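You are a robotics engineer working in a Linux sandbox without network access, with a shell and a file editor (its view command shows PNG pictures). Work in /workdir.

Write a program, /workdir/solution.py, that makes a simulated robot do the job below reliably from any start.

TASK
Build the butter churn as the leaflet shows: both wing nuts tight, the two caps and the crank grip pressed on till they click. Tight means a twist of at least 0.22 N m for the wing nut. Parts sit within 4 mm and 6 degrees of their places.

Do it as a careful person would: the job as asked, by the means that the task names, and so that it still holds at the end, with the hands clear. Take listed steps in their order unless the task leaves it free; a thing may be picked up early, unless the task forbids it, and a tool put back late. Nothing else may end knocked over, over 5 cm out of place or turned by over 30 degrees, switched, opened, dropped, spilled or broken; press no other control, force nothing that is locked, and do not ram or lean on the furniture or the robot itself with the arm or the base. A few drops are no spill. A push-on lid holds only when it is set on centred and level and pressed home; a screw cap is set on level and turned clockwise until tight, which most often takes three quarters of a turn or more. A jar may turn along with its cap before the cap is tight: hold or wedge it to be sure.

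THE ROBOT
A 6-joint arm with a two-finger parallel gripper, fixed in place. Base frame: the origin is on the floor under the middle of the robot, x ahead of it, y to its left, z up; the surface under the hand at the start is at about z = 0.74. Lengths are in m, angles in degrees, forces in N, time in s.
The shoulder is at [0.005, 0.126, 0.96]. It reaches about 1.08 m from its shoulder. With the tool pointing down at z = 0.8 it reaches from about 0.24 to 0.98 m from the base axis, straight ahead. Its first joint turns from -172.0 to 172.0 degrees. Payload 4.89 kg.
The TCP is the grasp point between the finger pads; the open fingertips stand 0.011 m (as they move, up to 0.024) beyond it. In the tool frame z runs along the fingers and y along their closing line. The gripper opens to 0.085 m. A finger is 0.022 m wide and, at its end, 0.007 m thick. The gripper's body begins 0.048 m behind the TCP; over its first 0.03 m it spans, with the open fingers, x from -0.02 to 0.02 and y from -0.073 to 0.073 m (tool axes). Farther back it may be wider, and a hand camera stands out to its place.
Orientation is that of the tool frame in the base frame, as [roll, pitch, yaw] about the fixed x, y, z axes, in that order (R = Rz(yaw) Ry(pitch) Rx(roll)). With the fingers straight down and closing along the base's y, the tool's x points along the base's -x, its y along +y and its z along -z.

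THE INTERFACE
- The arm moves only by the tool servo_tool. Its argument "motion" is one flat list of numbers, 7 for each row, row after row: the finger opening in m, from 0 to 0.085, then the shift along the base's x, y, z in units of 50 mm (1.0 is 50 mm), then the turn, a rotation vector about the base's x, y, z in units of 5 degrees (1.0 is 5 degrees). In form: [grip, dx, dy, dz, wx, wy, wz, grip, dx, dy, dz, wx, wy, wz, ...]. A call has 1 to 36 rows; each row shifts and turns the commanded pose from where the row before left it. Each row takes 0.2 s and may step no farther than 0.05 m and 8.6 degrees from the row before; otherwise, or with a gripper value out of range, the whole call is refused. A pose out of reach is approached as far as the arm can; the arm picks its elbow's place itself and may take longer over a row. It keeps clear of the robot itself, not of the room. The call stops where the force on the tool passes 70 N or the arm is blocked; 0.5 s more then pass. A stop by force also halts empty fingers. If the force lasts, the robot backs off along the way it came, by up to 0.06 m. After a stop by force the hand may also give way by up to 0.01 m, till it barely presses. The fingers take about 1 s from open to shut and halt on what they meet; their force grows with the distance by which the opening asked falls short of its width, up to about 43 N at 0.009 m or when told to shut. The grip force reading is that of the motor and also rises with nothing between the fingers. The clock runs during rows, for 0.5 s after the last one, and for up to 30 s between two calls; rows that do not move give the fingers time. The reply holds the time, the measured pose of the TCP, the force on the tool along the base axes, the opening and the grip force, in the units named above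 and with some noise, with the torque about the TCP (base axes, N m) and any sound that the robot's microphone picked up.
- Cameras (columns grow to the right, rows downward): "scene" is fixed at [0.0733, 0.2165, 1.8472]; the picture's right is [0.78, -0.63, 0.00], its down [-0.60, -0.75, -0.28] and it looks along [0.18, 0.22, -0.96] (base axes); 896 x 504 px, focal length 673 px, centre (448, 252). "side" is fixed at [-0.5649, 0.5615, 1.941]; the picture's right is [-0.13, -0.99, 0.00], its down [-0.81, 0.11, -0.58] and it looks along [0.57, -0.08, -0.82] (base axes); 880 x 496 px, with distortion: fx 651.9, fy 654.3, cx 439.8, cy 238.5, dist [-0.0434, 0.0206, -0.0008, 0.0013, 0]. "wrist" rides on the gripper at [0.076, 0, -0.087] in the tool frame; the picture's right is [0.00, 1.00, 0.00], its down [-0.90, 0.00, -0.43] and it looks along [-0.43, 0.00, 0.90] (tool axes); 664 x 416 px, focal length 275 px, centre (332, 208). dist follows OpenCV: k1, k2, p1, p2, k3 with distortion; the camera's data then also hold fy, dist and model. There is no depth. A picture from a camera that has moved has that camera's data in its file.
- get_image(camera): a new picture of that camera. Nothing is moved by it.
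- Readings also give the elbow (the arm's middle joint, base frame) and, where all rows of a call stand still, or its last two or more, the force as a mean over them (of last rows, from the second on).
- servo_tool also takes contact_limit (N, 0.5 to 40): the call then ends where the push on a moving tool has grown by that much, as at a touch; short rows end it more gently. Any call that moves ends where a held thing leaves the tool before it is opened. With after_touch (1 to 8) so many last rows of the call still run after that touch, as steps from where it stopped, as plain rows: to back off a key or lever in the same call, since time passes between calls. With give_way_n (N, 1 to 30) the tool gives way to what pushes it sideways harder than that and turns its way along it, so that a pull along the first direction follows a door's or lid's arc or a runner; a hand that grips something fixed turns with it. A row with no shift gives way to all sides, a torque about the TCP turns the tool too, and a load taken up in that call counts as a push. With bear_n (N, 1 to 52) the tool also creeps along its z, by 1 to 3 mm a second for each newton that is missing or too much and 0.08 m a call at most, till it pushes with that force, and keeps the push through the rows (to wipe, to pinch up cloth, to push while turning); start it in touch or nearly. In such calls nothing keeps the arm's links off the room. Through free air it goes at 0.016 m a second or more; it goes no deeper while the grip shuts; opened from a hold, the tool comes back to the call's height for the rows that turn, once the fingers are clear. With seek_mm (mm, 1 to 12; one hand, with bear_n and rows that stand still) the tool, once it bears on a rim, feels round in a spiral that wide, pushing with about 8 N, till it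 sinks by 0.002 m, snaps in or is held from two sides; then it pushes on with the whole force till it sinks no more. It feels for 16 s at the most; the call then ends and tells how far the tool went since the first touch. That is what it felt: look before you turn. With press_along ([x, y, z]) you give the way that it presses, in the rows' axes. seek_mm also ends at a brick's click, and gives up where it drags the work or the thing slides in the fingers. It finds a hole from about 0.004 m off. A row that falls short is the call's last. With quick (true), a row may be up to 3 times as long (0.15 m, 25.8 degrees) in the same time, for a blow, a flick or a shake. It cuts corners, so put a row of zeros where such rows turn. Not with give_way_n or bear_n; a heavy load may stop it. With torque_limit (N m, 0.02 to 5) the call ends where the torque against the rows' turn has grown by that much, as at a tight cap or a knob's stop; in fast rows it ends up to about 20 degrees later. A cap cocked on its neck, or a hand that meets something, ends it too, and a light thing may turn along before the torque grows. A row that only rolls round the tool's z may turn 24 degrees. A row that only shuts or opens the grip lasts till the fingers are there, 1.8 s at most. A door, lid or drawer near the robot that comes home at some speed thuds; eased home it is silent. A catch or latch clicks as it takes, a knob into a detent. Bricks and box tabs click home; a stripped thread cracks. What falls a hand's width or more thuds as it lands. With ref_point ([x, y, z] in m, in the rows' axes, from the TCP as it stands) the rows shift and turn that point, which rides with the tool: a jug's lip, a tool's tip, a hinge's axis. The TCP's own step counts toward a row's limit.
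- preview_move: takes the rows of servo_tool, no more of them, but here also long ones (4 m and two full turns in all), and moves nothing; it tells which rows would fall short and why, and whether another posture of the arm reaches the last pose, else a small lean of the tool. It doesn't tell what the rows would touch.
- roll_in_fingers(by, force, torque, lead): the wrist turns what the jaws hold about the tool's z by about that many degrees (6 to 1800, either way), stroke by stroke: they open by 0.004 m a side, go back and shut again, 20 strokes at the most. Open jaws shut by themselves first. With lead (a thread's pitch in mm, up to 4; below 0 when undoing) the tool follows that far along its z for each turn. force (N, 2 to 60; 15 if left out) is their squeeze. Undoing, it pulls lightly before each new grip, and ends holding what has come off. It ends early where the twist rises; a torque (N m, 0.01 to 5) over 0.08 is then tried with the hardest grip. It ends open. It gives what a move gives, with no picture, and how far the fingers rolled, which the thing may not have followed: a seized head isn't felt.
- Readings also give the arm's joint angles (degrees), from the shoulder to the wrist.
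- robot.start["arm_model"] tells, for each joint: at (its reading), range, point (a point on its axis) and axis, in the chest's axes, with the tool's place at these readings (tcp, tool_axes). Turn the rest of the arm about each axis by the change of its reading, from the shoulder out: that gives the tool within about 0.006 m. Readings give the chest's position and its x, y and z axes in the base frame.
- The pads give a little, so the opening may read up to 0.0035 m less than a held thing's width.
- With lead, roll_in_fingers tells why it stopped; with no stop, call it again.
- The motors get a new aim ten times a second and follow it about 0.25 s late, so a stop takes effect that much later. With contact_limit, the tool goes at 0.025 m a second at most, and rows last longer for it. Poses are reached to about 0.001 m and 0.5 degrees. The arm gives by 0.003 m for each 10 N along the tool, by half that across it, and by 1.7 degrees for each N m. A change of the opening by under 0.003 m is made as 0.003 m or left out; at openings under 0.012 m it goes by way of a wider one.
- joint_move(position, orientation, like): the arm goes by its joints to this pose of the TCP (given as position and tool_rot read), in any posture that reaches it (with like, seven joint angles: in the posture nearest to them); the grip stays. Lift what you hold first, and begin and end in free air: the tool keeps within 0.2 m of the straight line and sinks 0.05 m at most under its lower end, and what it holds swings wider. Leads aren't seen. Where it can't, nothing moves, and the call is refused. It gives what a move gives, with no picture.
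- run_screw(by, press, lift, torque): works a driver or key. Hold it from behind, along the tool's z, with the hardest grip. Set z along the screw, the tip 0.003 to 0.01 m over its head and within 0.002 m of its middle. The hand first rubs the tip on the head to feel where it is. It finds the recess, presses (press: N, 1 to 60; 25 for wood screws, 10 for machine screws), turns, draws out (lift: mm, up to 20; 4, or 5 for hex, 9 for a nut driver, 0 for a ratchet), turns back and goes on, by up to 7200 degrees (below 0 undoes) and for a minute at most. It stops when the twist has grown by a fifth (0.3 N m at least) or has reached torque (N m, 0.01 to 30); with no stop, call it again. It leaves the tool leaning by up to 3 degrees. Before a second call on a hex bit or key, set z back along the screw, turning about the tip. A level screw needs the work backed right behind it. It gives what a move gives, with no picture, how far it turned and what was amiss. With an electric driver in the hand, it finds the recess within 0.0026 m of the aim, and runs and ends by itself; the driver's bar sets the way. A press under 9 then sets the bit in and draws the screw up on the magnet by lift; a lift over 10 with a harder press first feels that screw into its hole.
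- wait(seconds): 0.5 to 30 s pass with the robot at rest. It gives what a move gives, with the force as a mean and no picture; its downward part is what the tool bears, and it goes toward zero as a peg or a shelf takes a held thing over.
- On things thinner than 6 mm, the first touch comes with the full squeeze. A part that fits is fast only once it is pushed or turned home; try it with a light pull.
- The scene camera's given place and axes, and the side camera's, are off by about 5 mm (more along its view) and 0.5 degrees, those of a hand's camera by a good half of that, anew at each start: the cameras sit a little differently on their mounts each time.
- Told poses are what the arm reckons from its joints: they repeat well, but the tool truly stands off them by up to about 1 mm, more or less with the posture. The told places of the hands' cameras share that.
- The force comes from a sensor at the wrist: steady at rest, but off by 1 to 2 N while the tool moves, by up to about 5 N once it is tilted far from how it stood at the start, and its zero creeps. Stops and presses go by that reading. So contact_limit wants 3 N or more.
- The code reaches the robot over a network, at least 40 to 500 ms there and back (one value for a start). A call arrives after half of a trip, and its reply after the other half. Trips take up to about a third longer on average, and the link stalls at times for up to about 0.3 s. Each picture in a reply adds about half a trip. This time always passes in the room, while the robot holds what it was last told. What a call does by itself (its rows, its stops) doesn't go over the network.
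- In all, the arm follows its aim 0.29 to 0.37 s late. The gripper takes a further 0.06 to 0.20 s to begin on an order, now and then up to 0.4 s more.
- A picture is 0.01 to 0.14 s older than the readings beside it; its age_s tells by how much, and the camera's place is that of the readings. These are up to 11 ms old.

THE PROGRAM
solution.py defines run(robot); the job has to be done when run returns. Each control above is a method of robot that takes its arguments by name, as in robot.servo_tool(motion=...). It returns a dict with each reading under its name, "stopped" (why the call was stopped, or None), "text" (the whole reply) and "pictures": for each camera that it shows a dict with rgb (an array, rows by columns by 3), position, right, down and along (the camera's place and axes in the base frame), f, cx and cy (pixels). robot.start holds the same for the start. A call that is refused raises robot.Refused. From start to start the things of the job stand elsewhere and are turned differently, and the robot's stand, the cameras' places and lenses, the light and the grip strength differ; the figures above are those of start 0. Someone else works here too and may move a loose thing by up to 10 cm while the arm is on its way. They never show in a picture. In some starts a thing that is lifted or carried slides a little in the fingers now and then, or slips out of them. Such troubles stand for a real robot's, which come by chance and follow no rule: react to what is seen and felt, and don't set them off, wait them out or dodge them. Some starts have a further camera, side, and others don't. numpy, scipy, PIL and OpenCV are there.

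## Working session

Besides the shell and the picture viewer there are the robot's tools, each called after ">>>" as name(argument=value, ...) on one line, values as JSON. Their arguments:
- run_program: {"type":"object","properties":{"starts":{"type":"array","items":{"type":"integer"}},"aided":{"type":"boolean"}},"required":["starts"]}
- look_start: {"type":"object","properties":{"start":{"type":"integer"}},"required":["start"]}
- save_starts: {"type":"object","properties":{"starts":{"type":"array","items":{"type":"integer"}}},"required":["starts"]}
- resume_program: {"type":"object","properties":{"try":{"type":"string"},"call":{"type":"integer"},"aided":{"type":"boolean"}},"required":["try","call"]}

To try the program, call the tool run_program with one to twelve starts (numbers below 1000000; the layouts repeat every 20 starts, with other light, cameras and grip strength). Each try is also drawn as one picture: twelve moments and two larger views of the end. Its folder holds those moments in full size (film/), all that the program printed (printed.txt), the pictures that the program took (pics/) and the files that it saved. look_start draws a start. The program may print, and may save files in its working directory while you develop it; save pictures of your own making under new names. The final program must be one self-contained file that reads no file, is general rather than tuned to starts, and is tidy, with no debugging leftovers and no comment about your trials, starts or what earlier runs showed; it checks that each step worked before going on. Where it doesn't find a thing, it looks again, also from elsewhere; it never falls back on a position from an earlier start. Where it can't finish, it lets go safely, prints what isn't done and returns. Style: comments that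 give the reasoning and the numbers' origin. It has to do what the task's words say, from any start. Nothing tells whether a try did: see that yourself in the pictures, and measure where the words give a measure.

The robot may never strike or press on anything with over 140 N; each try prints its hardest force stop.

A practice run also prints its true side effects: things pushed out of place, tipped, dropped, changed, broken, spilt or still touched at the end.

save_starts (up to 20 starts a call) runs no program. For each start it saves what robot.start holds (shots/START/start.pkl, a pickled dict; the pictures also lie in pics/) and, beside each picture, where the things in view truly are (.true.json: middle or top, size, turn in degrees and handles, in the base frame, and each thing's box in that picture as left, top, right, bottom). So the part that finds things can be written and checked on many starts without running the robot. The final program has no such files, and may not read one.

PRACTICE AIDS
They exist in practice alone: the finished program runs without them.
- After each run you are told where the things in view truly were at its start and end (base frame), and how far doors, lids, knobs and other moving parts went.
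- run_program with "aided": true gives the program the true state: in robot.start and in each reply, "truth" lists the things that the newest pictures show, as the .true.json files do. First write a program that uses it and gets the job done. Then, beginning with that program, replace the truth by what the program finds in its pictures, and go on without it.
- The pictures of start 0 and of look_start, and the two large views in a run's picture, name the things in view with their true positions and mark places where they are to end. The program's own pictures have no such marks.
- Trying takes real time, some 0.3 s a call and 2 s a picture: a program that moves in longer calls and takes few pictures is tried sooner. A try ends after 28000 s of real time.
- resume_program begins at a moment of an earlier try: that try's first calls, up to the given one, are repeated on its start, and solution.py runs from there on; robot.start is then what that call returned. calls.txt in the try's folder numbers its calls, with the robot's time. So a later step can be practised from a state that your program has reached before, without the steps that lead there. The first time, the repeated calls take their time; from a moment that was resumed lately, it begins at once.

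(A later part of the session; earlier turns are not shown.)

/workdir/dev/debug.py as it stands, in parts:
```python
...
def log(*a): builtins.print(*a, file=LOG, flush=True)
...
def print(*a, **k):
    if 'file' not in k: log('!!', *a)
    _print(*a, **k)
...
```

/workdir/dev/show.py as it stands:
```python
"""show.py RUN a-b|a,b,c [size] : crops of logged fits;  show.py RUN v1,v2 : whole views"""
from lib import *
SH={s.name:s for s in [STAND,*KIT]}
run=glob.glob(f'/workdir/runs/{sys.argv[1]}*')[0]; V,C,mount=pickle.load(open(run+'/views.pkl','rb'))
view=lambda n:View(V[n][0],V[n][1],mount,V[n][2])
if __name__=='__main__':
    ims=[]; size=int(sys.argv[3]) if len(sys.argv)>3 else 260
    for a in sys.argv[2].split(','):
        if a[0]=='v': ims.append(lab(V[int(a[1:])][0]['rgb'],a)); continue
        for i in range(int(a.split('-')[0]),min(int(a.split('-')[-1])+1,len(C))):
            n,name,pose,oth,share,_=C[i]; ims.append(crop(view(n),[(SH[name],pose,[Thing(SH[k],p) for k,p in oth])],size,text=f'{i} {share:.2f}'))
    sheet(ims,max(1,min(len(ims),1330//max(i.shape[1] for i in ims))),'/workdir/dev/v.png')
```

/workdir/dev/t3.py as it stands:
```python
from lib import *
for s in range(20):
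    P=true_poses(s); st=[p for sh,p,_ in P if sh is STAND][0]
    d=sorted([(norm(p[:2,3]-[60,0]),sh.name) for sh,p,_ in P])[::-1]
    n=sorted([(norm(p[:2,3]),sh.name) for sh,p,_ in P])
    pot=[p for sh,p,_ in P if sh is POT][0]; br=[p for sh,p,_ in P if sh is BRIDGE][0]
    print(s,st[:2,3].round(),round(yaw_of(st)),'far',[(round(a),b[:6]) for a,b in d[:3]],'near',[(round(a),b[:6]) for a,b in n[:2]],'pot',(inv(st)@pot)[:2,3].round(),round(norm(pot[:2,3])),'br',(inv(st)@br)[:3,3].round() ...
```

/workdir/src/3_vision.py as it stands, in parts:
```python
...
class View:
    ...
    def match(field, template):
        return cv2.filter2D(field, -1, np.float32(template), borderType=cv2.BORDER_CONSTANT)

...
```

```bash
cd /workdir; awk '/##### shaft/,/##### dasher/' runs/027_start19/log.txt | cut -c1-200 | head -70
```

```text
##### shaft
  24 find shaft v[24] 0.69 [ 58.84 553.72 743.95  -0.     0.    45.9 ] d [-0.36  0.44 -0.05  0.   -0.   -0.83]
  25 pick shaft v[24, 25] 0.72 [ 58.86 553.7  743.95  -0.    -0.    46.48] d [ 0.02 -0.02 -0.   -0.   -0.    0.58]
  26 pick shaft v[25] 0.73 [ 58.86 553.68 743.95  -0.    -0.    46.53] d [ 0.   -0.02 -0.   -0.   -0.    0.05]
   #74 servo {'contact_limit': 6} [ 58.9 553.7 895.5] yaw 91.6 F [0.1, 0.5, 0.3] T [-0.07, 0.02, 0.03] w 24.1 0.2 
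   short pick -0.3 [0.04 0.  ]
  27 check_hold shaft v[26] 0.48 [  -0.04   -0.11 -151.38   -0.1     0.05  -45.28] d [ 0.23 -0.11  0.17 -0.03 -0.02 -0.16]
  28 check_hold shaft v[26] 0.70 [  -1.32   -0.08 -161.72   -0.34    0.29  -44.91] d [ -1.06  -0.08 -10.16  -0.27   0.22   0.21]
  29 check_hold shaft v[27] 0.64 [  -1.67   -0.18 -161.74   -0.47    0.36  -45.02] d [-0.34 -0.1  -0.02 -0.13  0.07 -0.11]
  30 check_hold shaft v[27] 0.73 [  -0.55   -0.1  -164.59    0.08   -0.14  -44.79] d [ 0.78 -0.02 -2.87  0.43 -0.43  0.12]
  31 line_up pot v[27] 0.62 [260.65 466.79 769.03  -0.    -0.   -92.6 ] d [ 0.85  0.17 -0.07 -0.   -0.   -0.  ]
  32 check_hold shaft v[28] 0.74 [  -0.69   -0.07 -164.65    0.01   -0.09  -44.24] d [-0.14  0.03 -0.06 -0.07  0.05  0.55]
  33 check_hold shaft v[28] 0.74 [  -0.47   -0.02 -165.66   -0.13    0.09  -43.86] d [ 0.08  0.09 -1.08 -0.21  0.24  0.92]
  34 line_up pot v[28] 0.55 [260.5  466.69 769.01  -0.    -0.   -92.6 ] d [-0.15 -0.1  -0.02 -0.   -0.    0.  ]
   #93 servo {'contact_limit': 5} [261.7 466.5 939.8] yaw -8.4 F [-0.3, 0.1, 0.8] T [-0.03, 0.0, 0.05] w 7.9 34.8 ['stopped in row 10: TOUCH']
   short lower 2.6 [0.31 0.01]
   #95 servo {'contact_limit': 5} [261.4 466.3 939.7] yaw -8.4 F [0.0, 0.0, 5.8] T [-0.01, 0.01, 0.03] w 7.9 34.2 
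   short lower 2.5 [ 0.01 -0.19]
   #97 servo {'contact_limit': 5} [261.9 466.9 939.7] yaw -8.4 F [-0.4, 0.2, 8.2] T [-0.08, 0.0, 0.02] w 7.9 35.3 
   short lower 2.5 [0.51 0.41]
!! The shaft: it won't go onto its seat.
  35 check_hold shaft v[29] 0.74 [  -1.93   -0.14 -164.63   -0.36    0.27  -44.07] d [-1.25 -0.07  0.02 -0.37  0.36  0.17]
  36 check_hold shaft v[29] 0.75 [  -1.8    -0.13 -165.39   -0.49    0.41  -43.93] d [-1.11 -0.06 -0.74 -0.5   0.5   0.31]
  37 line_up pot v[29] 0.60 [260.63 466.82 768.91  -0.    -0.   -92.6 ] d [ 0.14  0.13 -0.1  -0.   -0.    0.  ]
  38 check_hold shaft v[30] 0.70 [  -1.96   -0.05 -164.65   -0.37    0.36  -44.25] d [-0.03  0.09 -0.02 -0.01  0.09 -0.18]
  39 check_hold shaft v[30] 0.70 [  -1.8    -0.03 -165.69   -0.54    0.55  -44.36] d [ 0.13  0.11 -1.06 -0.19  0.28 -0.28]
  40 line_up pot v[30] 0.54 [260.55 466.77 768.9   -0.    -0.   -92.6 ] d [-0.08 -0.05 -0.01 -0.   -0.    0.  ]
   #114 servo {'contact_limit': 5} [261.1 466.6 939.9] yaw -8.4 F [-0.4, 0.1, 1.0] T [-0.03, 0.01, 0.04] w 7.9 34.6 ['stopped in row 10: TOUCH']
   short lower 2.8 [ 0.04 -0.07]
   #116 servo {'contact_limit': 5} [261.3 466.8 939.8] yaw -8.4 F [-0.4, -0.1, 6.1] T [-0.07, 0.07, 0.02] w 7.9 35.1 
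   short lower 2.7 [0.24 0.13]
   #118 servo {'contact_limit': 5} [261.6 467.4 939.5] yaw -8.4 F [-0.4, 0.3, 7.8] T [-0.04, -0.01, 0.02] w 7.9 34.2 
   short lower 2.4 [0.54 0.73]
!! The shaft: it won't go onto its seat.
  41 check_hold shaft v[31] 0.75 [  -3.5     0.37 -164.72   -0.66    0.89  -44.08] d [-1.54  0.42 -0.07 -0.29  0.53  0.18]
  42 check_hold shaft v[31] 0.76 [  -3.38    0.41 -165.58   -0.81    1.07  -43.9 ] d [-1.42  0.45 -0.92 -0.44  0.71  0.35]
  43 line_up pot v[31] 0.61 [260.74 466.92 768.81  -0.    -0.   -92.6 ] d [ 0.19  0.15 -0.09 -0.   -0.    0.  ]
  44 check_hold shaft v[32] 0.74 [  -3.43    0.18 -164.8    -0.71    0.87  -44.03] d [ 0.07 -0.19 -0.08 -0.05 -0.03  0.04]
  45 check_hold shaft v[32] 0.75 [  -3.24    0.18 -166.02   -0.92    1.09  -44.12] d [ 0.26 -0.19 -1.3  -0.26  0.2  -0.05]
  46 line_up pot v[32] 0.54 [260.61 466.66 768.8   -0.    -0.   -92.6 ] d [-0.13 -0.26 -0.01 -0.   -0.   -0.  ]
   #129 servo {'contact_limit': 5} [261.1 466.7 939.8] yaw -8.3 F [-0.4, 0.2, 0.9] T [-0.04, 0.01, 0.04] w 7.9 34.6 ['stopped in row 10: TOUCH']
   short lower 2.7 [0.25 0.02]
   #131 servo {'contact_limit': 5} [260.9 466.7 939.7] yaw -8.3 F [-0.1, -0.2, 5.3] T [0.02, 0.03, 0.01] w 7.9 34.2 
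   short lower 2.6 [0.05 0.02]
   #133 servo {'contact_limit': 5} [261.4 466.8 939.6] yaw -8.3 F [-0.1, 1.0, 5.6] T [-0.01, 0.01, 0.02] w 7.9 34.7 
   short lower 2.5 [0.55 0.12]
!! The shaft: it won't go onto its seat.
  47 check_hold shaft v[33] 0.74 [  -4.61    0.09 -164.77   -1.09    1.17  -43.94] d [-1.18 -0.09  0.03 -0.37  0.31  0.1 ]
  48 check_hold shaft v[33] 0.75 [  -4.54    0.11 -165.32   -1.19    1.29  -43.85] d [-1.1  -0.07 -0.52 -0.47  0.42  0.18]
  49 line_up pot v[33] 0.59 [260.7  466.79 768.73  -0.    -0.   -92.6 ] d [ 0.09  0.13 -0.07 -0.   -0.    0.  ]
  50 check_hold shaft v[34] 0.72 [  -4.67    0.09 -164.86   -1.13    1.22  -43.71] d [-0.05 -0.01 -0.09 -0.04  0.05  0.23]
  51 check_hold shaft v[34] 0.73 [  -4.45    0.08 -166.14   -1.36    1.46  -43.8 ] d [ 0.17 -0.02 -1.37 -0.27  0.29  0.14]
  52 line_up pot v[34] 0.48 [260.69 466.66 768.73  -0.    -0.   -92.6 ] d [-0.   -0.13 -0.01  0.    0.   -0.  ]
   #144 servo {'contact_limit': 5} [260.4 466.6 939.4] yaw -8.6 F [-0.2, 0.1, 1.2] T [-0.02, 0.0, 0.02] w 7.9 34.5 ['stopped in row 10: TOUCH']
   short lower 2.3 [-0.17 -0.05]
   #146 servo {'contact_limit': 5} [260.3 466.8 939.7] yaw -8.6 F [-0.4, 0.3, 5.5] T [-0.09, 0.06, 0.03] w 7.9 35.0 
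   short lower 2.6 [-0.28  0.15]
   #148 servo {'contact_limit': 5} [260.5 467.2 939.4] yaw -8.6 F [0.6, 0.0, 5.5] T [-0.02, -0.08, 0.02] w 7.9 34.9 
   short lower 2.3 [-0.07  0.55]
!! The shaft: it won't go onto its seat.
  53 check_hold shaft v[35] 0.74 [  -5.85   -0.23 -164.8    -1.56    1.49  -43.44] d [-1.19 -0.32  0.06 -0.43  0.27  0.26]
  54 check_hold shaft v[35] 0.74 [  -5.77   -0.22 -165.45   -1.68    1.64  -43.2 ] d [-1.11 -0.3  -0.59 -0.55  0.42  0.51]
  55 line_up pot v[35] 0.61 [260.85 466.85 768.66  -0.    -0.   -92.6 ] d [ 0.16  0.19 -0.07 -0.   -0.    0.  ]
  56 check_hold shaft v[36] 0.72 [  -5.9    -0.14 -164.89   -1.58    1.55  -43.31] d [-0.05  0.09 -0.09 -0.02  0.05  0.13]
  57 check_hold shaft v[36] 0.74 [  -5.65   -0.14 -166.13   -1.77    1.76  -43.29] d [ 0.2   0.09 -1.33 -0.22  0.27  0.16]
  58 line_up pot v[36] 0.51 [260.72 466.69 768.66  -0.    -0.   -92.6 ] d [-0.13 -0.16 -0.    0.    0.   -0.  ]
   #167 servo {'contact_limit': 5} [260.4 466.9 939.3] yaw -9.6 F [-0.3, 0.7, 1.0] T [0.06, 0.05, 0.03] w 7.9 34.6 ['stopped in row 10: TOUCH']
   short lower 2.1 [0.14 0.28]
   #169 servo {'contact_limit': 5} [260.3 467.1 939.3] yaw -9.6 F [-0.4, 0.3, 5.4] T [-0.01, 0.0, 0.02] w 7.9 35.2 
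   short lower 2.1 [0.04 0.48]
```

```bash
cd /workdir/dev; cat tab.py | head -30; sed -i 's/P=true_poses(s); st=/P=true_poses(s)\n    if not any(sh is STAND for sh,_,_ in P) or not any(sh is POT for sh,_,_ in P) or not any(sh is BRIDGE for sh,_,_ in P): print(s,"?"); continue\n    st=/' t3.py; python t3.py
```

```text
import json,glob,numpy as np
def truth(s):
    out=[]
    for f in sorted(glob.glob(f'shots/{s}/pics/*.true.json')):
        for t in json.load(open(f))['things']:
            if not any(o['name']==t['name'] and o['centre']==t['centre'] for o in out): out.append(t)
    return out
if __name__=='__main__':
  names={}
  for s in range(20):
    T=truth(s)
    st=[t for t in T if t['name']=='churn stand'][0]
    for t in T: names.setdefault(t['name'],[]).append((s,t,st))
  for n,l in names.items():
    print(n,len(l),set(tuple(t['size']) for s,t,st in l),set(tuple(t['foot_top_z']) for s,t,st in l), set(t['tilt'] for s,t,st in l), set(k for s,t,st in l for k in t))
  for s in range(20):
    T=truth(s)
    g=lambda n:[t for t in T if t['name']==n]
    o=f'{s:2d} '
    for n in ['churn stand','churn pot','splash lid','crank wheel','churn bridge']:
        t=g(n)[0]; o+=f"{n[6:10]} {t['centre'][0]:.3f} {t['centre'][1]:.3f} {t['yaw']:.0f} r{np.hypot(*t['centre'][:2]):.2f}| "
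    print(o)
  for ref,ns in [('churn pot',['rubber seat','square shaft','wooden dasher','splash lid']),('small gear',['wooden spacer','flanged bush','thrust washer','crank wheel','wing nut','shaft cap','churn bridge'])]:
   for s in range(0,20,3):
    T=truth(s); r=[t for t in T if t['name']==ref][0]; a=np.radians(r['yaw']); R=np.array([[np.cos(a),np.sin(a)],[-np.sin(a),np.cos(a)]])
    print(s,[(t['name'][-5:],*np.round(R@(np.array(t['centre'][:2])-r['centre'][:2])*1000).astype(int).tolist(),t['yaw']-r['yaw']) for t in T if t['name'] in ns])
0 ?
1 ?
2 ?
3 ?
4 ?
5 ?
6 ?
7 ?
8 ?
9 ?
10 ?
11 ?
12 ?
13 ?
14 ?
15 ?
16 ?
17 ?
18 ?
19 ?
```

```bash
cd /workdir; awk '/##### flanged bush/,/##### wing nut/' runs/027_start12/log.txt | cut -c1-220 | head -50
```

```text
##### flanged bush
  108 find flanged bush v[79] 0.90 [464.23 287.84 744.31  -0.     0.     0.  ] d [-0.2  -0.43 -0.02  0.   -0.    0.  ]
  109 pick flanged bush v[79, 80] 0.79 [464.25 287.78 744.37   0.    -0.     0.  ] d [ 0.02 -0.05  0.06  0.   -0.    0.  ]
  110 pick flanged bush v[80] 0.65 [464.18 287.7  744.51   0.    -0.     0.  ] d [-0.07 -0.08  0.14  0.   -0.   -0.  ]
   #239 servo {'contact_limit': 6} [464.1 287.8 779.3] yaw 30.0 F [-0.1, 1.1, 1.6] T [-0.19, -0.01, 0.01] w 38.9 0.4 ['stopped in row 7: TOUCH']
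   short pick 3.7 [-0.15  0.02]
!! The flanged bush: the fingers met something on their way down.
  111 find flanged bush v[81] 0.92 [464.2  287.82 744.36   0.    -0.     0.  ] d [-0.05  0.03 -0.01 -0.    0.    0.  ]
  112 pick flanged bush v[81, 82] 0.84 [464.27 287.76 744.56   0.    -0.     0.  ] d [ 0.07 -0.06  0.2   0.   -0.    0.  ]
  113 pick flanged bush v[82] 0.74 [464.27 287.66 744.69   0.    -0.     0.  ] d [-0.   -0.1   0.13  0.   -0.   -0.  ]
   #249 servo {'contact_limit': 6} [465.1 287.8 777.7] yaw 59.9 F [-0.6, 0.2, 5.3] T [-0.18, -0.03, 0.0] w 38.9 0.1 
   short pick 1.9 [0.83 0.04]
!! The flanged bush: the fingers have missed it.
  114 find flanged bush v[83] 0.92 [464.79 287.98 744.54   0.    -0.     0.  ] d [ 0.53  0.22 -0.03 -0.    0.    0.  ]
  115 pick flanged bush v[83, 84] 0.83 [464.78 287.95 744.     0.    -0.     0.  ] d [-0.01 -0.03 -0.54  0.   -0.    0.  ]
  116 pick flanged bush v[84] 0.72 [464.66 287.73 744.33   0.    -0.     0.  ] d [-0.12 -0.22  0.33  0.   -0.   -0.  ]
   #261 servo {'contact_limit': 6} [464.8 288.2 777.9] yaw 59.9 F [-0.3, 0.9, 1.0] T [-0.09, -0.01, 0.02] w 38.9 0.1 ['stopped in row 7: TOUCH']
   short pick 2.7 [0.02 0.25]
!! The flanged bush: the fingers met something on their way down.
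  117 find flanged bush v[85] 0.90 [464.75 287.44 744.01   0.    -0.     0.  ] d [-0.04 -0.51  0.02  0.    0.    0.  ]
  118 pick flanged bush v[85, 86] 0.74 [464.73 287.4  744.67   0.    -0.     0.  ] d [-0.01 -0.04  0.65 -0.    0.    0.  ]
  119 pick flanged bush v[86] 0.55 [464.58 287.36 744.84   0.    -0.     0.  ] d [-0.15 -0.04  0.18 -0.   -0.    0.  ]
   #271 servo {'contact_limit': 6} [465.  287.3 776.1] yaw -14.6 F [-0.5, 0.7, 0.1] T [-0.12, -0.08, 0.01] w 38.9 0.1 
   short pick 0.2 [ 0.27 -0.1 ]
  120 check_hold flanged bush v[87] 0.57 [ -0.36  -0.06 -31.35  -0.11  -0.02  14.6 ] d [-0.05 -0.06  0.18 -0.11 -0.02  0.  ]
  121 check_hold flanged bush v[87] 0.60 [ -0.16  -0.05 -31.11  -1.04  -3.41  14.6 ] d [ 0.15 -0.05  0.42 -1.04 -3.41  0.  ]
  122 check_hold flanged bush v[88] 0.69 [ -0.44   0.02 -31.22  -0.01  -0.22  14.6 ] d [-0.08  0.08  0.14  0.1  -0.2  -0.  ]
  123 check_hold flanged bush v[88] 0.69 [ -0.62   0.02 -30.96   0.02  -0.22  14.6 ] d [-0.26  0.08  0.39  0.12 -0.2  -0.  ]
  124 line_up shaft v[88] 0.75 [351.15 504.94 774.17   0.25   0.14 -59.99] d [-0.   -0.   -0.   -0.1   0.12 -0.29]
  125 check_hold flanged bush v[89] 0.72 [ -0.5    0.02 -31.16   0.03  -0.19  14.6 ] d [-0.06 -0.01  0.05  0.04  0.03 -0.  ]
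  126 check_hold flanged bush v[89] 0.72 [ -0.63   0.02 -31.02   0.08  -0.05  14.6 ] d [-0.19 -0.    0.2   0.09  0.17 -0.  ]
  127 line_up shaft v[89] 0.72 [351.15 504.94 774.17   0.18   0.08 -60.02] d [-0.    0.    0.   -0.07 -0.06 -0.03]
   #281 servo {'contact_limit': 5} [351.4 505.  958.4] yaw 30.5 F [0.4, 1.0, -0.2] T [-0.16, 0.05, 0.02] w 24.4 38.2 
   short lower 0.0 [0.07 0.22]
   #282 servo {'contact_limit': 5} [352.2 505.9 937.2] yaw 30.5 F [0.6, 0.1, -0.1] T [-0.02, 0.08, 0.01] w 24.4 37.0 
   short lower -0.3 [0.27 0.07]
   #288 servo {'contact_limit': 4} [351.5 505.7 941.3] yaw -14.9 F [0.1, 0.0, 0.1] T [-0.01, 0.01, 0.02] w 12.0 0.3 
   short press 0.1 [0.07 0.19]
   #289 servo {'bear_n': 30} [351.6 505.7 936.7] yaw -14.9 F [-2.34, -1.54, 20.05] T [-0.29, 0.08, -0.01] w 12.4 1.6 
   #290 servo {'bear_n': 50} [351.6 506.  936.7] yaw -14.9 F [-5.71, -4.61, 45.75] T [-0.49, 0.22, -0.01] w 13.2 3.9 
   #291 servo {'bear_n': 50} [351.6 506.  936.7] yaw -14.9 F [-6.24, -5.12, 49.64] T [-0.55, 0.24, 0.0] w 13.2 3.5 
   #292 servo {'bear_n': 1} [351.6 505.6 936.8] yaw -14.9 F [-1.16, -0.9, 15.78] T [-0.09, -0.06, 0.01] w 12.0 0.0 
  128 confirm flanged bush v[90, 91] 0.80 [351.94 505.36 900.1   -0.22  -0.59  45.1 ] d [ 0.51 -0.15 -0.69 -0.22 -0.59 -0.  ]
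== 10 call 297 real 918 sim clock: 631.5 clicks 0
##### wing nut
```

```bash
cd /workdir/dev; python show.py 027_start12 v79,v80,v82,v84; sed -i "s#glob.glob(f'shots#glob.glob(f'/workdir/shots#" tab.py; python t3.py
```

```text
0 [273. 418.] -34 far [(778, 'pot'), (712, 'rubber'), (650, 'splash')] near [(415, 'spacer'), (440, 'small ')] pot [-393.  169.] 779 br [339.  90.  12.] -9
1 [343. 440.] -44 far [(761, 'pot'), (722, 'bridge'), (684, 'rubber')] near [(452, 'spacer'), (486, 'small ')] pot [-371.   82.] 769 br [369. 158.  -1.] 103
2 [550. 506.] -48 far [(852, 'bridge'), (832, 'pot'), (815, 'crank ')] near [(602, 'shaft'), (636, 'dasher')] pot [-370.   17.] 852 br [309. 108.  12.] -160
3 [474. 486.] -49 far [(851, 'bridge'), (847, 'pot'), (800, 'rubber')] near [(620, 'shaft'), (641, 'spacer')] pot [-399.   56.] 862 br [348. 181.  12.] -169
4 [457. 466.] -49 far [(840, 'pot'), (804, 'bridge'), (794, 'rubber')] near [(596, 'spacer'), (612, 'shaft')] pot [-402.   74.] 855 br [333. 161.  12.] 4
5 [439. 519.] -29 far [(880, 'pot'), (802, 'bridge'), (787, 'rubber')] near [(564, 'spacer'), (578, 'small ')] pot [-364.  195.] 892 br [389.  13.  -5.] 173
6 [448. 403.] -49 far [(774, 'bridge'), (760, 'crank '), (754, 'pot')] near [(506, 'shaft'), (544, 'dasher')] pot [-370.   70.] 772 br [321. 167.  12.] 10
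7 [263. 489.] -50 far [(860, 'pot'), (785, 'rubber'), (738, 'splash')] near [(429, 'spacer'), (435, 'small ')] pot [-413.   84.] 862 br [256. 178.  12.] -160
8 [278. 528.] -50 far [(879, 'pot'), (774, 'rubber'), (755, 'splash')] near [(481, 'spacer'), (506, 'small ')] pot [-386.   85.] 883 br [317. 201.  12.] 172
9 [445. 439.] -38 far [(809, 'bridge'), (809, 'pot'), (759, 'rubber')] near [(551, 'spacer'), (576, 'shaft')] pot [-379.  148.] 824 br [364. 122.  12.] -1
10 [407. 358.] -35 far [(731, 'bridge'), (702, 'pot'), (696, 'crank ')] near [(458, 'shaft'), (499, 'dasher')] pot [-350.  155.] 717 br [390.  68.  12.] 177
11 [457. 490.] -41 far [(846, 'pot'), (809, 'bridge'), (793, 'rubber')] near [(544, 'spacer'), (568, 'small ')] pot [-370.  119.] 862 br [379.  95.  -5.] -142
12 [350. 504.] -60 far [(817, 'pot'), (764, 'bridge'), (733, 'rubber')] near [(484, 'spacer'), (515, 'small ')] pot [-378.  -36.] 824 br [323. 260.   0.] 96
13 [414. 512.] -45 far [(796, 'pot'), (779, 'bridge'), (724, 'rubber')] near [(507, 'spacer'), (540, 'small ')] pot [-378.   16.] 806 br [408. 108.  12.] 21
14 [374. 592.] -49 far [(903, 'pot'), (827, 'rubber'), (781, 'splash')] near [(539, 'spacer'), (549, 'small ')] pot [-397.   15.] 910 br [293. 115.  12.] 5
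15 [356. 588.] -35 far [(955, 'pot'), (863, 'rubber'), (837, 'bridge')] near [(581, 'spacer'), (588, 'small ')] pot [-348.  195.] 965 br [432. 115.  -1.] -106
16 [363. 368.] -57 far [(697, 'pot'), (656, 'bridge'), (625, 'crank ')] near [(427, 'shaft'), (449, 'spacer')] pot [-389.   -5.] 707 br [297. 184.  12.] 10
17 [425. 490.] -44 far [(830, 'pot'), (776, 'rubber'), (757, 'bridge')] near [(498, 'spacer'), (534, 'small ')] pot [-404.   70.] 841 br [425.  66.  12.] 9
18 [338. 557.] -56 far [(874, 'pot'), (795, 'rubber'), (755, 'splash')] near [(510, 'spacer'), (510, 'small ')] pot [-396.  -21.] 879 br [383. 209.   0.] 95
19 [259. 468.] -53 far [(837, 'pot'), (733, 'rubber'), (724, 'splash')] near [(431, 'spacer'), (456, 'small ')] pot [-401.   82.] 841 br [403. 192.  12.] -156
```

View /workdir/dev/v.png

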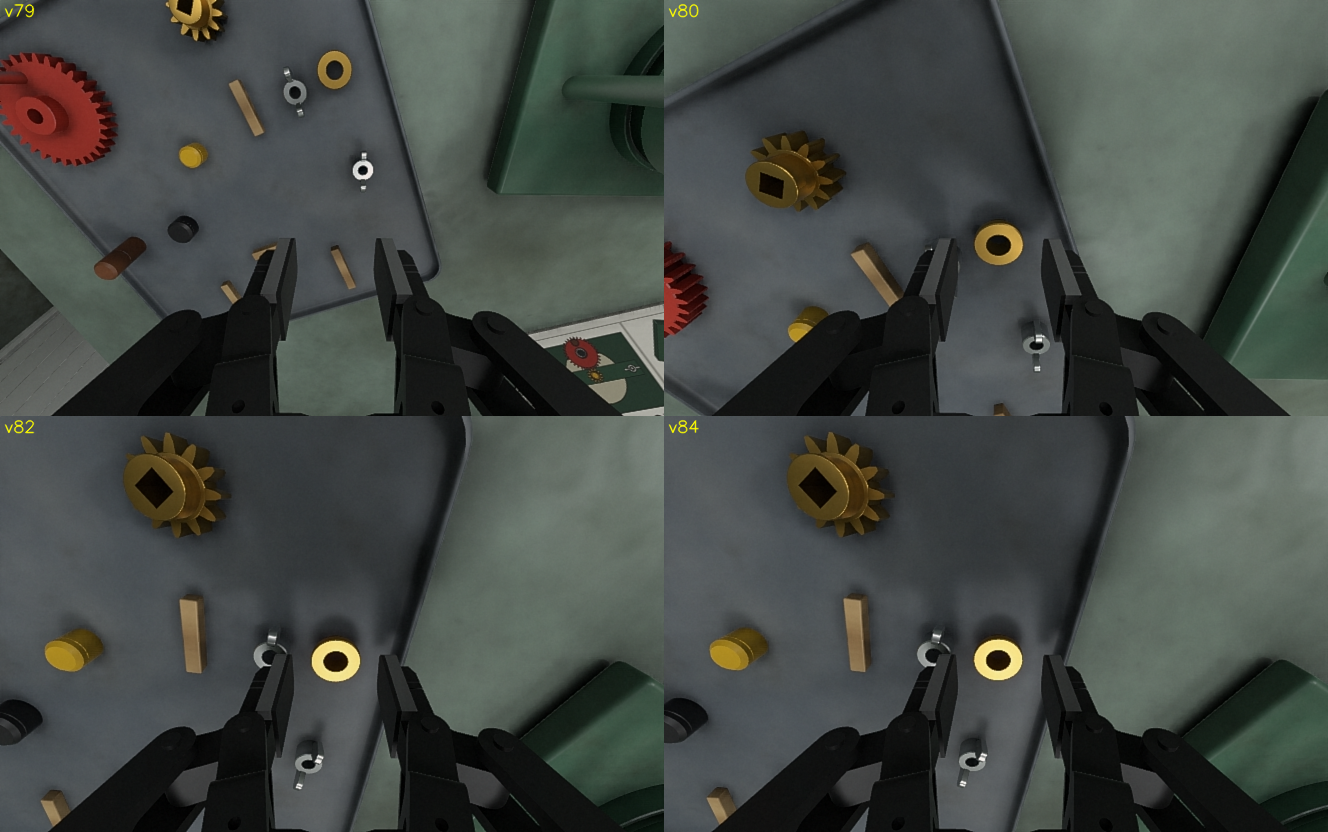

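```bash
cd /workdir/dev; cat > t4.py <<'EOF'
import sys,glob,re,numpy as np
for d in sorted(glob.glob(f'/workdir/runs/{sys.argv[1]}_start*'),key=lambda s:int(s.split('start')[1])):
    out=[];st=None;cur=None
    for l in open(d+'/log.txt'):
        if l.startswith('#####'): cur=l[6:].strip(); out.append(f'\n   {cur[-6:]:7s}' if cur in('small gear','yellow cap','crank grip','dasher','splash lid') else f' | {cur[-6:]}')
        m=re.match(r'\s+\d+ (line_up|confirm) (.*?) v\[.*?\] (\S+) \[(.*?)\]',l)
        if m:
            y=float(m[4].split()[5])
            if m[2]=='stand': st=y
            elif m[2] in('shaft','small gear','crank wheel','dasher'):
                p={'shaft':90,'small gear':30,'crank wheel':360,'dasher':60}[m[2]]
                out.append(f' {m[2].split()[-1][0]}{(y-st+p/2)%p-p/2:+.1f}')
        m=re.match(r'\s+short lower (\S+)',l)
        if m and float(m[1])>2 and cur not in('flanged bush','wing nut'): out.append(f' [{m[1]}]')
        if l.startswith('!!'): out.append(' !!'+l[3:40].strip())
    print(d.split('/')[-1],''.join(out))
EOF
python t4.py 027
```

```text
027_start0  | r seat | pot | shaft s-1.0
   dasher  s-2.4 s-2.4 d-1.2 | spacer s-2.6 s-2.6
   dasher  s-3.2 s-3.1 d-1.3
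   sh lid  s-1.0 s-1.0 | bridge | washer | d bush s+0.3 s+0.3 | ng nut | ng nut
   l gear  s+1.2 s+1.1 g+0.4 |  wheel w+0.0 | ck cap [2.2]
   ow cap  s+0.1 s+0.1
   k grip  w-0.1 w-0.1 !!The churn is built.
027_start2  | r seat | pot | shaft s-1.6
   dasher  s-2.2 s-2.3 d-0.6 | spacer s-2.3 s-2.3
   dasher  s-2.9 s-2.8 d-0.5
   sh lid  s-1.9 s-1.9 | bridge | washer | d bush s-1.6 s-1.6 | ng nut | ng nut
   l gear  s-0.0 s-0.0 g+1.0 |  wheel w+0.6 | ck cap [2.1]
   ow cap  s-0.9 s-0.8
   k grip  w+0.3 w+0.4 !!The churn is built.
027_start5  | r seat | pot | shaft s+0.6
   dasher  s-0.5 s-0.5 d+0.4 | spacer s+0.1 s+0.1
   dasher  s-0.1 s+0.0 d-1.1
   sh lid  s-0.5 s-0.5 | bridge | washer | d bush s-0.6 s-0.5 | ng nut | ng nut
   l gear  s-1.3 s-1.3 g+0.3 |  wheel w+0.2 | ck cap
   ow cap  s-1.3 s-1.3
   k grip  w+0.2 w+0.3 [19.7] !!The churn is built.
027_start7  | r seat | pot | shaft s-0.7
   dasher  s-1.8 s-1.8 d-0.8 | spacer s+0.8 s+0.8
   dasher  s-0.4 s-0.3 d-3.7
   sh lid  s-1.1 s-1.1 [2.8] | bridge | washer | d bush s-2.0 s-1.9 | ng nut | ng nut
   l gear  s-1.9 s-1.9 g+1.9 |  wheel w+0.7 | ck cap
   ow cap  s-1.8 s-1.6 [8.0]
   k grip  w-1.0 w-1.0 [19.5] !!The churn is built.
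027_start8  | r seat | pot | shaft s+3.3
   dasher  s+0.9 s+0.8 d+0.8 | spacer s-3.2 s-3.2
   dasher  s+0.8 s+0.8 d+0.1
   sh lid  s+0.1 s+0.1 | bridge | washer | d bush s+0.6 s+0.6 | ng nut | ng nut
   l gear  s+0.4 s+0.4 g+1.2 |  wheel w+0.3 | ck cap
   ow cap  s+0.0 s+0.0 [8.1]
   k grip  w+0.9 w+1.0 [19.4] !!The churn is built.
027_start11  | r seat | pot | shaft s+0.6
   dasher  s-1.3 s-1.4 d+0.6 | spacer s-1.9 s-1.9
   dasher  s-1.7 s-1.6 d-0.4
   sh lid  s-1.0 s-1.0 | bridge | washer | d bush s-0.5 s-0.5 | ng nut | ng nut
   l gear  s+0.9 s+0.9 g+0.4 |  wheel w+0.0 | ck cap
   ow cap  s+0.7 s+0.6
   k grip  w-0.0 w-0.0 !!The churn is built.
027_start12  | r seat | pot | shaft s-0.4
   dasher  s-0.3 s-0.3 d+0.2 | spacer s-1.0 s-0.9
   dasher  s+0.3 s+0.3 d+0.2
   sh lid  s+0.7 s+0.7 | bridge | washer | d bush !!The flanged bush: the fingers met som !!The flanged bush: the fingers have mi !!The flanged bush: the fingers met som s+0.3 s+0.3 | ng nut | ng nut !!The wing nut is no longer where it wa
   l gear  s-0.0 s+0.0 g+2.3 |  wheel w+0.6 | ck cap
   ow cap  s-0.4 s-0.3
   k grip  w+0.7 w+0.6 !!The churn is built.
027_start15  | r seat | pot !!The pot: the arm fell short of its ai !!The pot: the arm fell short of its ai !!The pot: the arm fell short of its ai !!The pot: the arm fell short of its ai !!The pot: the arm fell short of its ai !!Given up: the pot could not be built
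027_start16  | r seat | pot | shaft [3.0] [3.0] [3.0] !!The shaft: it won't go onto its seat. [2.1] s-4.1
   dasher  s-4.4 s-4.5 d+1.5 | spacer s-0.6 s-0.6
   dasher  s-2.4 s-2.4 d-1.0
   sh lid  s-2.2 s-2.2 | bridge | washer | d bush s-2.6 s-2.6 | ng nut !!The wing nut: it has moved. !!The wing nut is no longer where it wa | ng nut
   l gear  s-2.0 s-2.0 g+0.6 |  wheel [8.6] w+0.3 | ck cap [2.2]
   ow cap  s-2.1 s-2.1 [2.5]
   k grip  w+0.6 w+0.6 !!The churn is built.
027_start17  !!Given up: the stand is nowhere to be
027_start18  | r seat | pot | shaft s-1.5
   dasher  s-2.7 s-2.8 d-0.4 | spacer s-1.7 s-1.6
   dasher  s-2.9 s-2.9 d-1.0
   sh lid  s-0.5 s-0.5 | bridge | washer | d bush s+0.1 s+0.2 | ng nut | ng nut
   l gear  s+1.0 s+1.1 g+1.2 |  wheel w+0.6 | ck cap
   ow cap  s+0.8 s+0.8
   k grip  w+0.8 w+0.8 !!The churn is built.
027_start19  | r seat | pot | shaft [2.6] [2.5] [2.5] !!The shaft: it won't go onto its seat. [2.8] [2.7] [2.4] !!The shaft: it won't go onto its seat. [2.7] [2.6] [2.5] !!The shaft: it won't go onto its seat. [2.3] [2.6] [2.3] !!The shaft: it won't go onto its seat. [2.1] [2.1] [2.1] !!The shaft: it won't go onto its seat. !!Given up: the shaft could not be buil
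```

```bash
cd /workdir; for s in 12 2 5; do echo "--- $s"; awk '/##### crank grip/,0' runs/027_start$s/log.txt | cut -c1-200 | tail -n +6; done
```

```text
--- 12
   short pick -0.3 [0.32 0.39]
  203 check_hold crank grip v[135] 0.76 [ -0.29   0.11 -40.37   0.47  -0.34 -15.1 ] d [ 0.22  0.11  0.36  0.49 -0.43  0.  ]
  204 check_hold crank grip v[135] 0.77 [ -0.44   0.11 -40.06   0.54  -0.5  -15.1 ] d [ 0.07  0.11  0.67  0.57 -0.59  0.  ]
  205 check_hold crank grip v[136] 0.74 [ -0.36   0.12 -39.98   0.6   -0.67 -15.1 ] d [-0.07  0.02  0.38  0.14 -0.34  0.  ]
  206 check_hold crank grip v[136] 0.76 [ -0.62   0.11 -39.53   0.65  -0.85 -15.1 ] d [-0.32  0.01  0.84  0.19 -0.51  0.  ]
  207 line_up crank wheel v[136] 0.76 [305.51 479.96 912.82   0.     0.   -59.68] d [ 0.03 -0.01 -0.14  0.    0.    0.08]
  208 check_hold crank grip v[137] 0.77 [ -0.53   0.11 -39.79   0.6   -0.69 -15.1 ] d [-0.17 -0.01  0.2   0.   -0.02  0.  ]
  209 check_hold crank grip v[137] 0.76 [ -0.74   0.1  -39.52   0.6   -0.73 -15.1 ] d [-0.38 -0.03  0.47 -0.01 -0.06  0.  ]
  210 line_up crank wheel v[137] 0.86 [305.65 480.25 912.83  -0.     0.   -59.77] d [ 0.14  0.29  0.01 -0.    0.   -0.09]
   #550 servo {'contact_limit': 5} [283.5 467.5 966.4] yaw 29.6 F [-0.7, 0.2, 4.0] T [-0.16, 0.1, 0.01] w 19.6 30.5 
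   short lower 1.5 [-0.6 -0.4]
   #555 servo {'contact_limit': 4} [283.1 467.2 990.9] yaw 29.6 F [0.0, 0.5, 2.2] T [-0.06, -0.01, 0.0] w 0.0 16.8 
   short press 0.7 [-0.17 -0.01]
   #556 servo {'bear_n': 10} [283.7 466.8 990.5] yaw 29.6 F [0.82, -1.13, 9.41] T [-0.21, -0.03, 0.0] w 0.0 27.3 
   #557 servo {'bear_n': 17} [283.4 467.  989.7] yaw 29.6 F [-0.35, -1.99, 14.95] T [-0.17, 0.02, -0.01] w 0.0 27.8 ['heard: snap']
   #558 servo {'bear_n': 1} [283.3 467.  990.1] yaw 29.6 F [0.74, -0.5, 6.22] T [-0.09, -0.02, 0.0] w 1.9 0.2 ['stopped in row 4: the held thing left the tool; the commanded pose is now the measured o
!! The churn is built.
== end call 561 real 2014 sim clock: 1248.1 clicks 3
--- 2
   short pick -0.2 [-0.29 -0.43]
  194 check_hold crank grip v[124] 0.73 [  0.57  -0.09 -40.65  -0.05  -0.67 -15.2 ] d [ 0.11 -0.09 -0.02  0.12 -0.52 -0.  ]
  195 check_hold crank grip v[124] 0.73 [  0.54  -0.09 -40.52  -0.01  -0.8  -15.2 ] d [ 0.08 -0.09  0.1   0.16 -0.65 -0.  ]
  196 check_hold crank grip v[125] 0.70 [  0.62  -0.06 -40.34   0.16  -1.04 -15.2 ] d [ 0.05  0.03  0.31  0.21 -0.37 -0.  ]
  197 check_hold crank grip v[125] 0.71 [  0.31  -0.05 -39.76   0.22  -1.33 -15.2 ] d [-0.26  0.03  0.89  0.27 -0.66 -0.  ]
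  198 line_up crank wheel v[125] 0.75 [511.19 473.23 912.33   0.     0.   -48.01] d [-0.    0.09  0.11  0.    0.   -0.23]
  199 check_hold crank grip v[126] 0.75 [  0.51  -0.11 -40.04   0.2   -1.27 -15.2 ] d [-0.11 -0.06  0.3   0.04 -0.23 -0.  ]
  200 check_hold crank grip v[126] 0.76 [  0.11  -0.11 -39.55   0.21  -1.34 -15.2 ] d [-0.5  -0.05  0.79  0.05 -0.29 -0.  ]
  201 line_up crank wheel v[126] 0.83 [511.44 473.02 912.34   0.     0.   -47.95] d [ 0.25 -0.21  0.01  0.    0.    0.06]
   #524 servo {'contact_limit': 5} [492.4 455.5 966.1] yaw 41.9 F [-1.5, -1.1, 4.0] T [-0.04, -0.01, -0.01] w 18.8 23.5 
   short lower 1.4 [-0.09 -0.43]
   #529 servo {'contact_limit': 4} [492.1 455.6 990.8] yaw 41.9 F [-0.3, 0.0, 0.9] T [-0.01, -0.04, -0.01] w 0.0 0.5 ['stopped in row 6: TOUCH']
   short press 1.0 [-0.11 -0.07]
   #530 servo {'bear_n': 10} [492.1 455.9 990.3] yaw 41.9 F [-0.62, 1.01, 8.18] T [0.0, 0.02, -0.02] w 0.0 20.6 
   #531 servo {'bear_n': 17} [491.9 456.4 989.3] yaw 42.0 F [-1.71, 0.48, 14.88] T [0.0, 0.01, -0.01] w 0.0 21.4 ['heard: snap']
   #532 servo {'bear_n': 1} [492.6 455.8 989.9] yaw 41.9 F [-0.78, 0.5, 6.58] T [-0.03, 0.0, -0.03] w 1.6 1.0 ['stopped in row 4: the held thing left the tool; the commanded pose is now the measured o
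!! The churn is built.
== end call 535 real 2005 sim clock: 1244.2 clicks 3
--- 5
   short pick 0.4 [0.35 0.4 ]
  193 check_hold crank grip v[124] 0.78 [ -0.08  -0.17 -41.45  -0.34  -0.71 -15.  ] d [ 0.21 -0.17 -0.06 -0.2  -0.46 -0.  ]
  194 check_hold crank grip v[124] 0.78 [ -0.01  -0.18 -41.47  -0.33  -0.79 -15.  ] d [ 0.28 -0.18 -0.08 -0.19 -0.55 -0.  ]
  195 check_hold crank grip v[125] 0.69 [  0.02  -0.21 -41.23  -0.22  -1.12 -15.  ] d [ 0.1  -0.04  0.23  0.12 -0.41 -0.  ]
  196 check_hold crank grip v[125] 0.66 [ -0.52  -0.28 -40.12  -0.21  -1.55 -15.  ] d [-0.44 -0.11  1.33  0.13 -0.84 -0.  ]
  197 line_up crank wheel v[125] 0.74 [415.1  473.31 912.05   0.     0.   -28.77] d [0.02 0.18 0.13 0.   0.   0.03]
  198 check_hold crank grip v[126] 0.69 [  0.01  -0.36 -40.95  -0.24  -1.4  -15.  ] d [-0.01 -0.14  0.27 -0.02 -0.27 -0.  ]
  199 check_hold crank grip v[126] 0.70 [ -0.36  -0.39 -40.35  -0.28  -1.59 -15.  ] d [-0.37 -0.17  0.88 -0.06 -0.47 -0.  ]
  200 line_up crank wheel v[126] 0.80 [415.3  473.28 912.06   0.     0.   -28.72] d [ 0.19 -0.03  0.01  0.    0.    0.06]
   #538 servo {'contact_limit': 5} [403.6 451.1 985. ] yaw 61.0 F [-0.2, -0.2, 0.6] T [0.04, -0.02, 0.0] w 18.9 30.4 ['stopped in row 6: TOUCH']
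   short lower 19.7 [ 0.27 -0.25]
   #540 servo {'contact_limit': 5} [403.2 451.1 966.8] yaw 61.0 F [0.0, -0.8, 2.8] T [0.02, 0.07, 0.0] w 18.9 30.8 
   short lower 1.5 [-0.13 -0.25]
   #545 servo {'contact_limit': 4} [403.1 451.1 990.4] yaw 61.0 F [0.0, 0.7, 2.9] T [-0.04, -0.01, 0.02] w 0.8 0.1 
   short press 0.9 [0.25 0.53]
   #546 servo {'bear_n': 10} [403.4 450.  990. ] yaw 61.0 F [1.1, 0.6, 8.23] T [-0.03, 0.02, 0.02] w 0.0 30.0 
   #547 servo {'bear_n': 17} [403.7 450.4 989. ] yaw 61.0 F [1.24, -0.71, 14.6] T [-0.04, -0.01, -0.01] w 0.0 29.8 ['heard: snap']
   #548 servo {'bear_n': 1} [403.  450.7 989.6] yaw 61.0 F [0.99, 0.21, 5.97] T [-0.05, -0.05, 0.01] w 2.0 0.1 ['stopped in row 4: the held thing left the tool; the commanded pose is now the measured 
!! The churn is built.
== end call 551 real 1998 sim clock: 1211.8 clicks 3
```

```bash
cd /workdir; awk '/##### wing nut/,/##### small gear/' runs/027_start2/log.txt | cut -c1-250 | grep -v check_hold | tail -32; for s in 0 2 5 7 8 11 12 16 18; do grep "torque grew" runs/027_start$s/log.txt | cut -c1-200; done
```

```text
   #326 servo {'torque_limit': 0.33} [607.2 442.1 934.5] yaw -82.1 F [1.8, -5.2, 0.7] T [-0.18, 0.08, 0.03] w 16.4 26.3 
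   #329 servo {'torque_limit': 0.33} [606.9 443.2 934.8] yaw -81.4 F [-0.8, -2.9, 1.6] T [-0.03, 0.02, 0.31] w 16.8 25.8 
   #332 servo {'torque_limit': 0.33} [606.9 444.1 935.1] yaw 84.8 F [-0.3, 0.8, 1.0] T [0.07, -0.11, -0.11] w 16.4 29.9 ['stopped in row 4: the torque grew by the amount asked; the commanded pose is now the measured one']
  131 confirm wing nut v[89, 90] 0.62 [607.08 443.52 908.15  -0.3    0.21 107.75] d [ 0.14 -0.54  0.07 -0.3   0.21  0.45]
== 11 call 337 real 1279 sim clock: 792.7 clicks 0
##### wing nut
  132 find wing nut v[91] 0.61 [766.34 297.26 743.68   0.    -0.    18.97] d [-0.86 -0.7  -0.05 -0.   -0.   -0.17]
  133 pick wing nut v[91, 92] 0.59 [766.31 297.2  744.33  -0.     0.    19.12] d [-0.03 -0.06  0.65 -0.    0.    0.16]
  134 pick wing nut v[92] 0.56 [766.25 297.15 744.39  -0.    -0.    19.23] d [-0.06 -0.05  0.05 -0.   -0.    0.11]
   #343 servo {'contact_limit': 6} [766.3 297.1 771.5] yaw -2.5 F [0.1, -0.2, 1.1] T [0.02, 0.04, -0.01] w 32.8 0.0 
   short pick 0.3 [-0.01 -0.1 ]
  139 line_up stand v[94] 0.82 [549.99 507.68 740.04  -0.    -0.   -48.38] d [-0.49  0.08 -0.04  0.   -0.   -0.  ]
  142 line_up stand v[95] 0.71 [550.07 507.4  740.04  -0.    -0.   -48.34] d [ 0.08 -0.28 -0.    0.   -0.    0.04]
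   #353 servo {'contact_limit': 5} [494.  570.4 943.1] yaw 110.3 F [0.5, -0.3, 1.2] T [0.03, 0.05, -0.01] w 16.4 25.7 ['stopped in row 7: TOUCH']
   short lower 2.2 [ 0.1 -0.1]
   #355 servo {'torque_limit': 0.33} [493.8 570.2 942.1] yaw -67.1 F [1.6, -3.2, 4.1] T [0.0, 0.03, 0.01] w 16.4 25.8 
   #364 servo {'torque_limit': 0.33} [494.1 569.6 933.9] yaw -67.5 F [1.9, -3.5, 0.8] T [0.03, -0.05, 0.02] w 16.4 25.1 
   #367 servo {'torque_limit': 0.33} [493.8 569.7 934.5] yaw -67.3 F [1.2, -3.2, 0.5] T [-0.03, -0.09, 0.0] w 16.4 26.2 
   #370 servo {'torque_limit': 0.33} [494.3 569.3 933.9] yaw -67.4 F [2.6, -3.5, 0.5] T [0.0, -0.01, 0.01] w 16.4 26.0 
   #373 servo {'torque_limit': 0.33} [494.1 569.7 934.1] yaw -67.2 F [1.9, -3.0, 0.0] T [0.02, -0.03, 0.01] w 16.4 26.4 
   #376 servo {'torque_limit': 0.33} [493.9 569.6 934.3] yaw -67.2 F [2.0, -3.1, 0.7] T [-0.04, -0.01, 0.02] w 16.4 26.4 
   #379 servo {'torque_limit': 0.33} [494.1 569.9 934.2] yaw -67.2 F [2.3, -3.1, 0.5] T [0.01, -0.01, 0.02] w 16.4 25.6 
   #382 servo {'torque_limit': 0.33} [494.1 569.4 933.8] yaw -67.2 F [1.9, -2.9, 0.4] T [0.03, -0.05, 0.01] w 16.4 25.1 
   #385 servo {'torque_limit': 0.33} [493.8 569.5 934.2] yaw -67.3 F [2.0, -3.7, 0.7] T [0.06, -0.03, 0.0] w 16.4 25.6 
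   #388 servo {'torque_limit': 0.33} [494.4 569.6 934. ] yaw -67.5 F [1.9, -2.9, 0.7] T [-0.01, -0.03, 0.01] w 16.4 25.0 
   #391 servo {'torque_limit': 0.33} [494.1 569.6 934.6] yaw -67.3 F [1.7, -3.2, 0.7] T [-0.02, -0.05, 0.01] w 16.4 25.1 
   #394 servo {'torque_limit': 0.33} [494.2 569.9 934.1] yaw -67.1 F [1.9, -2.6, 0.3] T [-0.01, -0.03, 0.09] w 16.4 25.4 
   #397 servo {'torque_limit': 0.33} [493.1 571.  936.5] yaw 110.0 F [0.2, 2.6, 2.4] T [0.01, 0.02, -0.05] w 16.4 25.5 ['stopped in row 4: the torque grew by the amount asked; the commanded pose is now the measured one']
  143 confirm wing nut v[96, 97] 0.32 [493.36 570.68 908.44  -0.12   0.08 132.3 ] d [-0.21 -0.23  0.4  -0.12  0.08 -0.2 ]
  144 confirm wing nut v[97] 0.38 [493.37 570.66 908.16   0.05   0.04 128.89] d [-0.2  -0.25  0.12  0.05  0.04 -3.61]
== 12 call 402 real 1652 sim clock: 982.0 clicks 0
##### small gear
   #323 servo {'torque_limit': 0.33} [343.  369.1 934.2] yaw -70.7 F [-0.1, -0.1, -0.7] T [0.02, 0.06, -0.01] w 16.8 36.8 ['stopped in row 20: the torque grew by the amount asked; the commanded pose i
   #389 servo {'torque_limit': 0.33} [203.3 464.6 935.1] yaw 107.8 F [-0.5, -1.1, -0.1] T [0.1, 0.01, -0.16] w 16.3 35.6 ['stopped in row 5: the torque grew by the amount asked; the commanded pose is 
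   #332 servo {'torque_limit': 0.33} [606.9 444.1 935.1] yaw 84.8 F [-0.3, 0.8, 1.0] T [0.07, -0.11, -0.11] w 16.4 29.9 ['stopped in row 4: the torque grew by the amount asked; the commanded pose is n
   #397 servo {'torque_limit': 0.33} [493.1 571.  936.5] yaw 110.0 F [0.2, 2.6, 2.4] T [0.01, 0.02, -0.05] w 16.4 25.5 ['stopped in row 4: the torque grew by the amount asked; the commanded pose is no
   #339 servo {'torque_limit': 0.33} [513.2 478.4 933.9] yaw -67.1 F [0.6, 0.8, -0.1] T [-0.05, 0.01, -0.2] w 16.4 33.8 ['stopped in row 19: the torque grew by the amount asked; the commanded pose is 
   #408 servo {'torque_limit': 0.33} [364.9 559.3 934.7] yaw 109.3 F [-1.3, 0.1, -0.8] T [-0.01, -0.02, -0.19] w 16.4 33.0 ['stopped in row 4: the torque grew by the amount asked; the commanded pose i
   #333 servo {'torque_limit': 0.33} [317.1 424.  935. ] yaw 93.3 F [-0.3, -0.4, 0.2] T [0.03, -0.12, -0.19] w 16.3 37.1 ['stopped in row 5: the torque grew by the amount asked; the commanded pose is 
   #399 servo {'torque_limit': 0.33} [209.  555.6 934.6] yaw 92.0 F [0.3, 0.3, 0.8] T [-0.06, 0.04, -0.22] w 16.3 37.4 ['stopped in row 7: the torque grew by the amount asked; the commanded pose is no
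   #329 servo {'torque_limit': 0.33} [333.  462.8 934.8] yaw 95.0 F [0.4, 0.5, 0.2] T [-0.03, 0.06, -0.22] w 16.5 35.4 ['stopped in row 5: the torque grew by the amount asked; the commanded pose is no
   #394 servo {'torque_limit': 0.33} [223.1 591.9 935.9] yaw 94.8 F [-0.6, 0.8, -0.1] T [-0.07, -0.02, -0.23] w 16.5 35.0 ['stopped in row 7: the torque grew by the amount asked; the commanded pose is
   #335 servo {'torque_limit': 0.33} [521.  435.4 934.2] yaw -75.7 F [-0.4, -0.8, 0.1] T [0.11, -0.04, -0.05] w 16.3 34.9 ['stopped in row 20: the torque grew by the amount asked; the commanded pose i
   #403 servo {'torque_limit': 0.33} [392.9 545.9 935.3] yaw 101.4 F [-0.5, -0.5, 0.1] T [0.07, -0.03, -0.15] w 16.3 34.2 ['stopped in row 4: the torque grew by the amount asked; the commanded pose is
   #357 servo {'torque_limit': 0.33} [392.9 431.8 935.4] yaw 83.2 F [0.6, 0.4, 0.2] T [-0.02, 0.05, -0.13] w 16.3 31.6 ['stopped in row 5: the torque grew by the amount asked; the commanded pose is no
   #429 servo {'torque_limit': 0.33} [308.3 579.3 935.4] yaw 84.1 F [0.2, 1.0, -0.8] T [-0.12, -0.01, -0.19] w 16.3 31.9 ['stopped in row 7: the torque grew by the amount asked; the commanded pose is 
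   #355 servo {'torque_limit': 0.33} [409.  297.  934.8] yaw 80.4 F [0.8, 0.3, -0.1] T [-0.06, 0.07, -0.06] w 16.4 24.7 ['stopped in row 4: the torque grew by the amount asked; the commanded pose is n
   #422 servo {'torque_limit': 0.33} [317.3 440.7 934.3] yaw 72.2 F [0.6, 1.0, -0.7] T [-0.06, 0.01, -0.1] w 16.4 25.9 ['stopped in row 7: the torque grew by the amount asked; the commanded pose is no
   #335 servo {'torque_limit': 0.33} [384.2 487.8 934.8] yaw 86.5 F [-0.7, 0.0, 0.0] T [0.0, -0.08, -0.25] w 16.4 29.7 ['stopped in row 6: the torque grew by the amount asked; the commanded pose is no
   #402 servo {'torque_limit': 0.33} [289.4 627.8 934.5] yaw 86.7 F [-0.5, -0.4, 0.1] T [0.07, 0.0, -0.12] w 16.4 29.3 ['stopped in row 7: the torque grew by the amount asked; the commanded pose is no
```

```bash
cd /workdir/dev; python show.py 027_start2 131,143,144 420; grep -n -i "nut" /workdir/runs/027_start2/printed.txt | head; sed -n '388,402p' /workdir/runs/027_start2/calls.txt | cut -c1-220; ls /workdir/runs/027_start2
```

```text
388 947.6 s servo_tool
389 951.1 s servo_tool
390 953.4 s servo_tool
391 958.1 s servo_tool
392 961.4 s servo_tool
393 963.7 s servo_tool
394 968.4 s servo_tool
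395 971.9 s servo_tool
396 974.2 s servo_tool
397 975.5 s servo_tool
398 977.6 s servo_tool
399 979.7 s servo_tool
400 980.0 s get_image
401 982.0 s servo_tool
402 982.2 s get_image
calls.txt
film
film.png
log.txt
pics
printed.txt
solution.py
state_0.pkl
state_1.pkl
state_10.pkl
state_11.pkl
state_12.pkl
state_13.pkl
state_14.pkl
state_15.pkl
state_16.pkl
state_2.pkl
state_3.pkl
state_4.pkl
state_5.pkl
state_6.pkl
state_7.pkl
state_8.pkl
state_9.pkl
state_end.pkl
views.pkl
```

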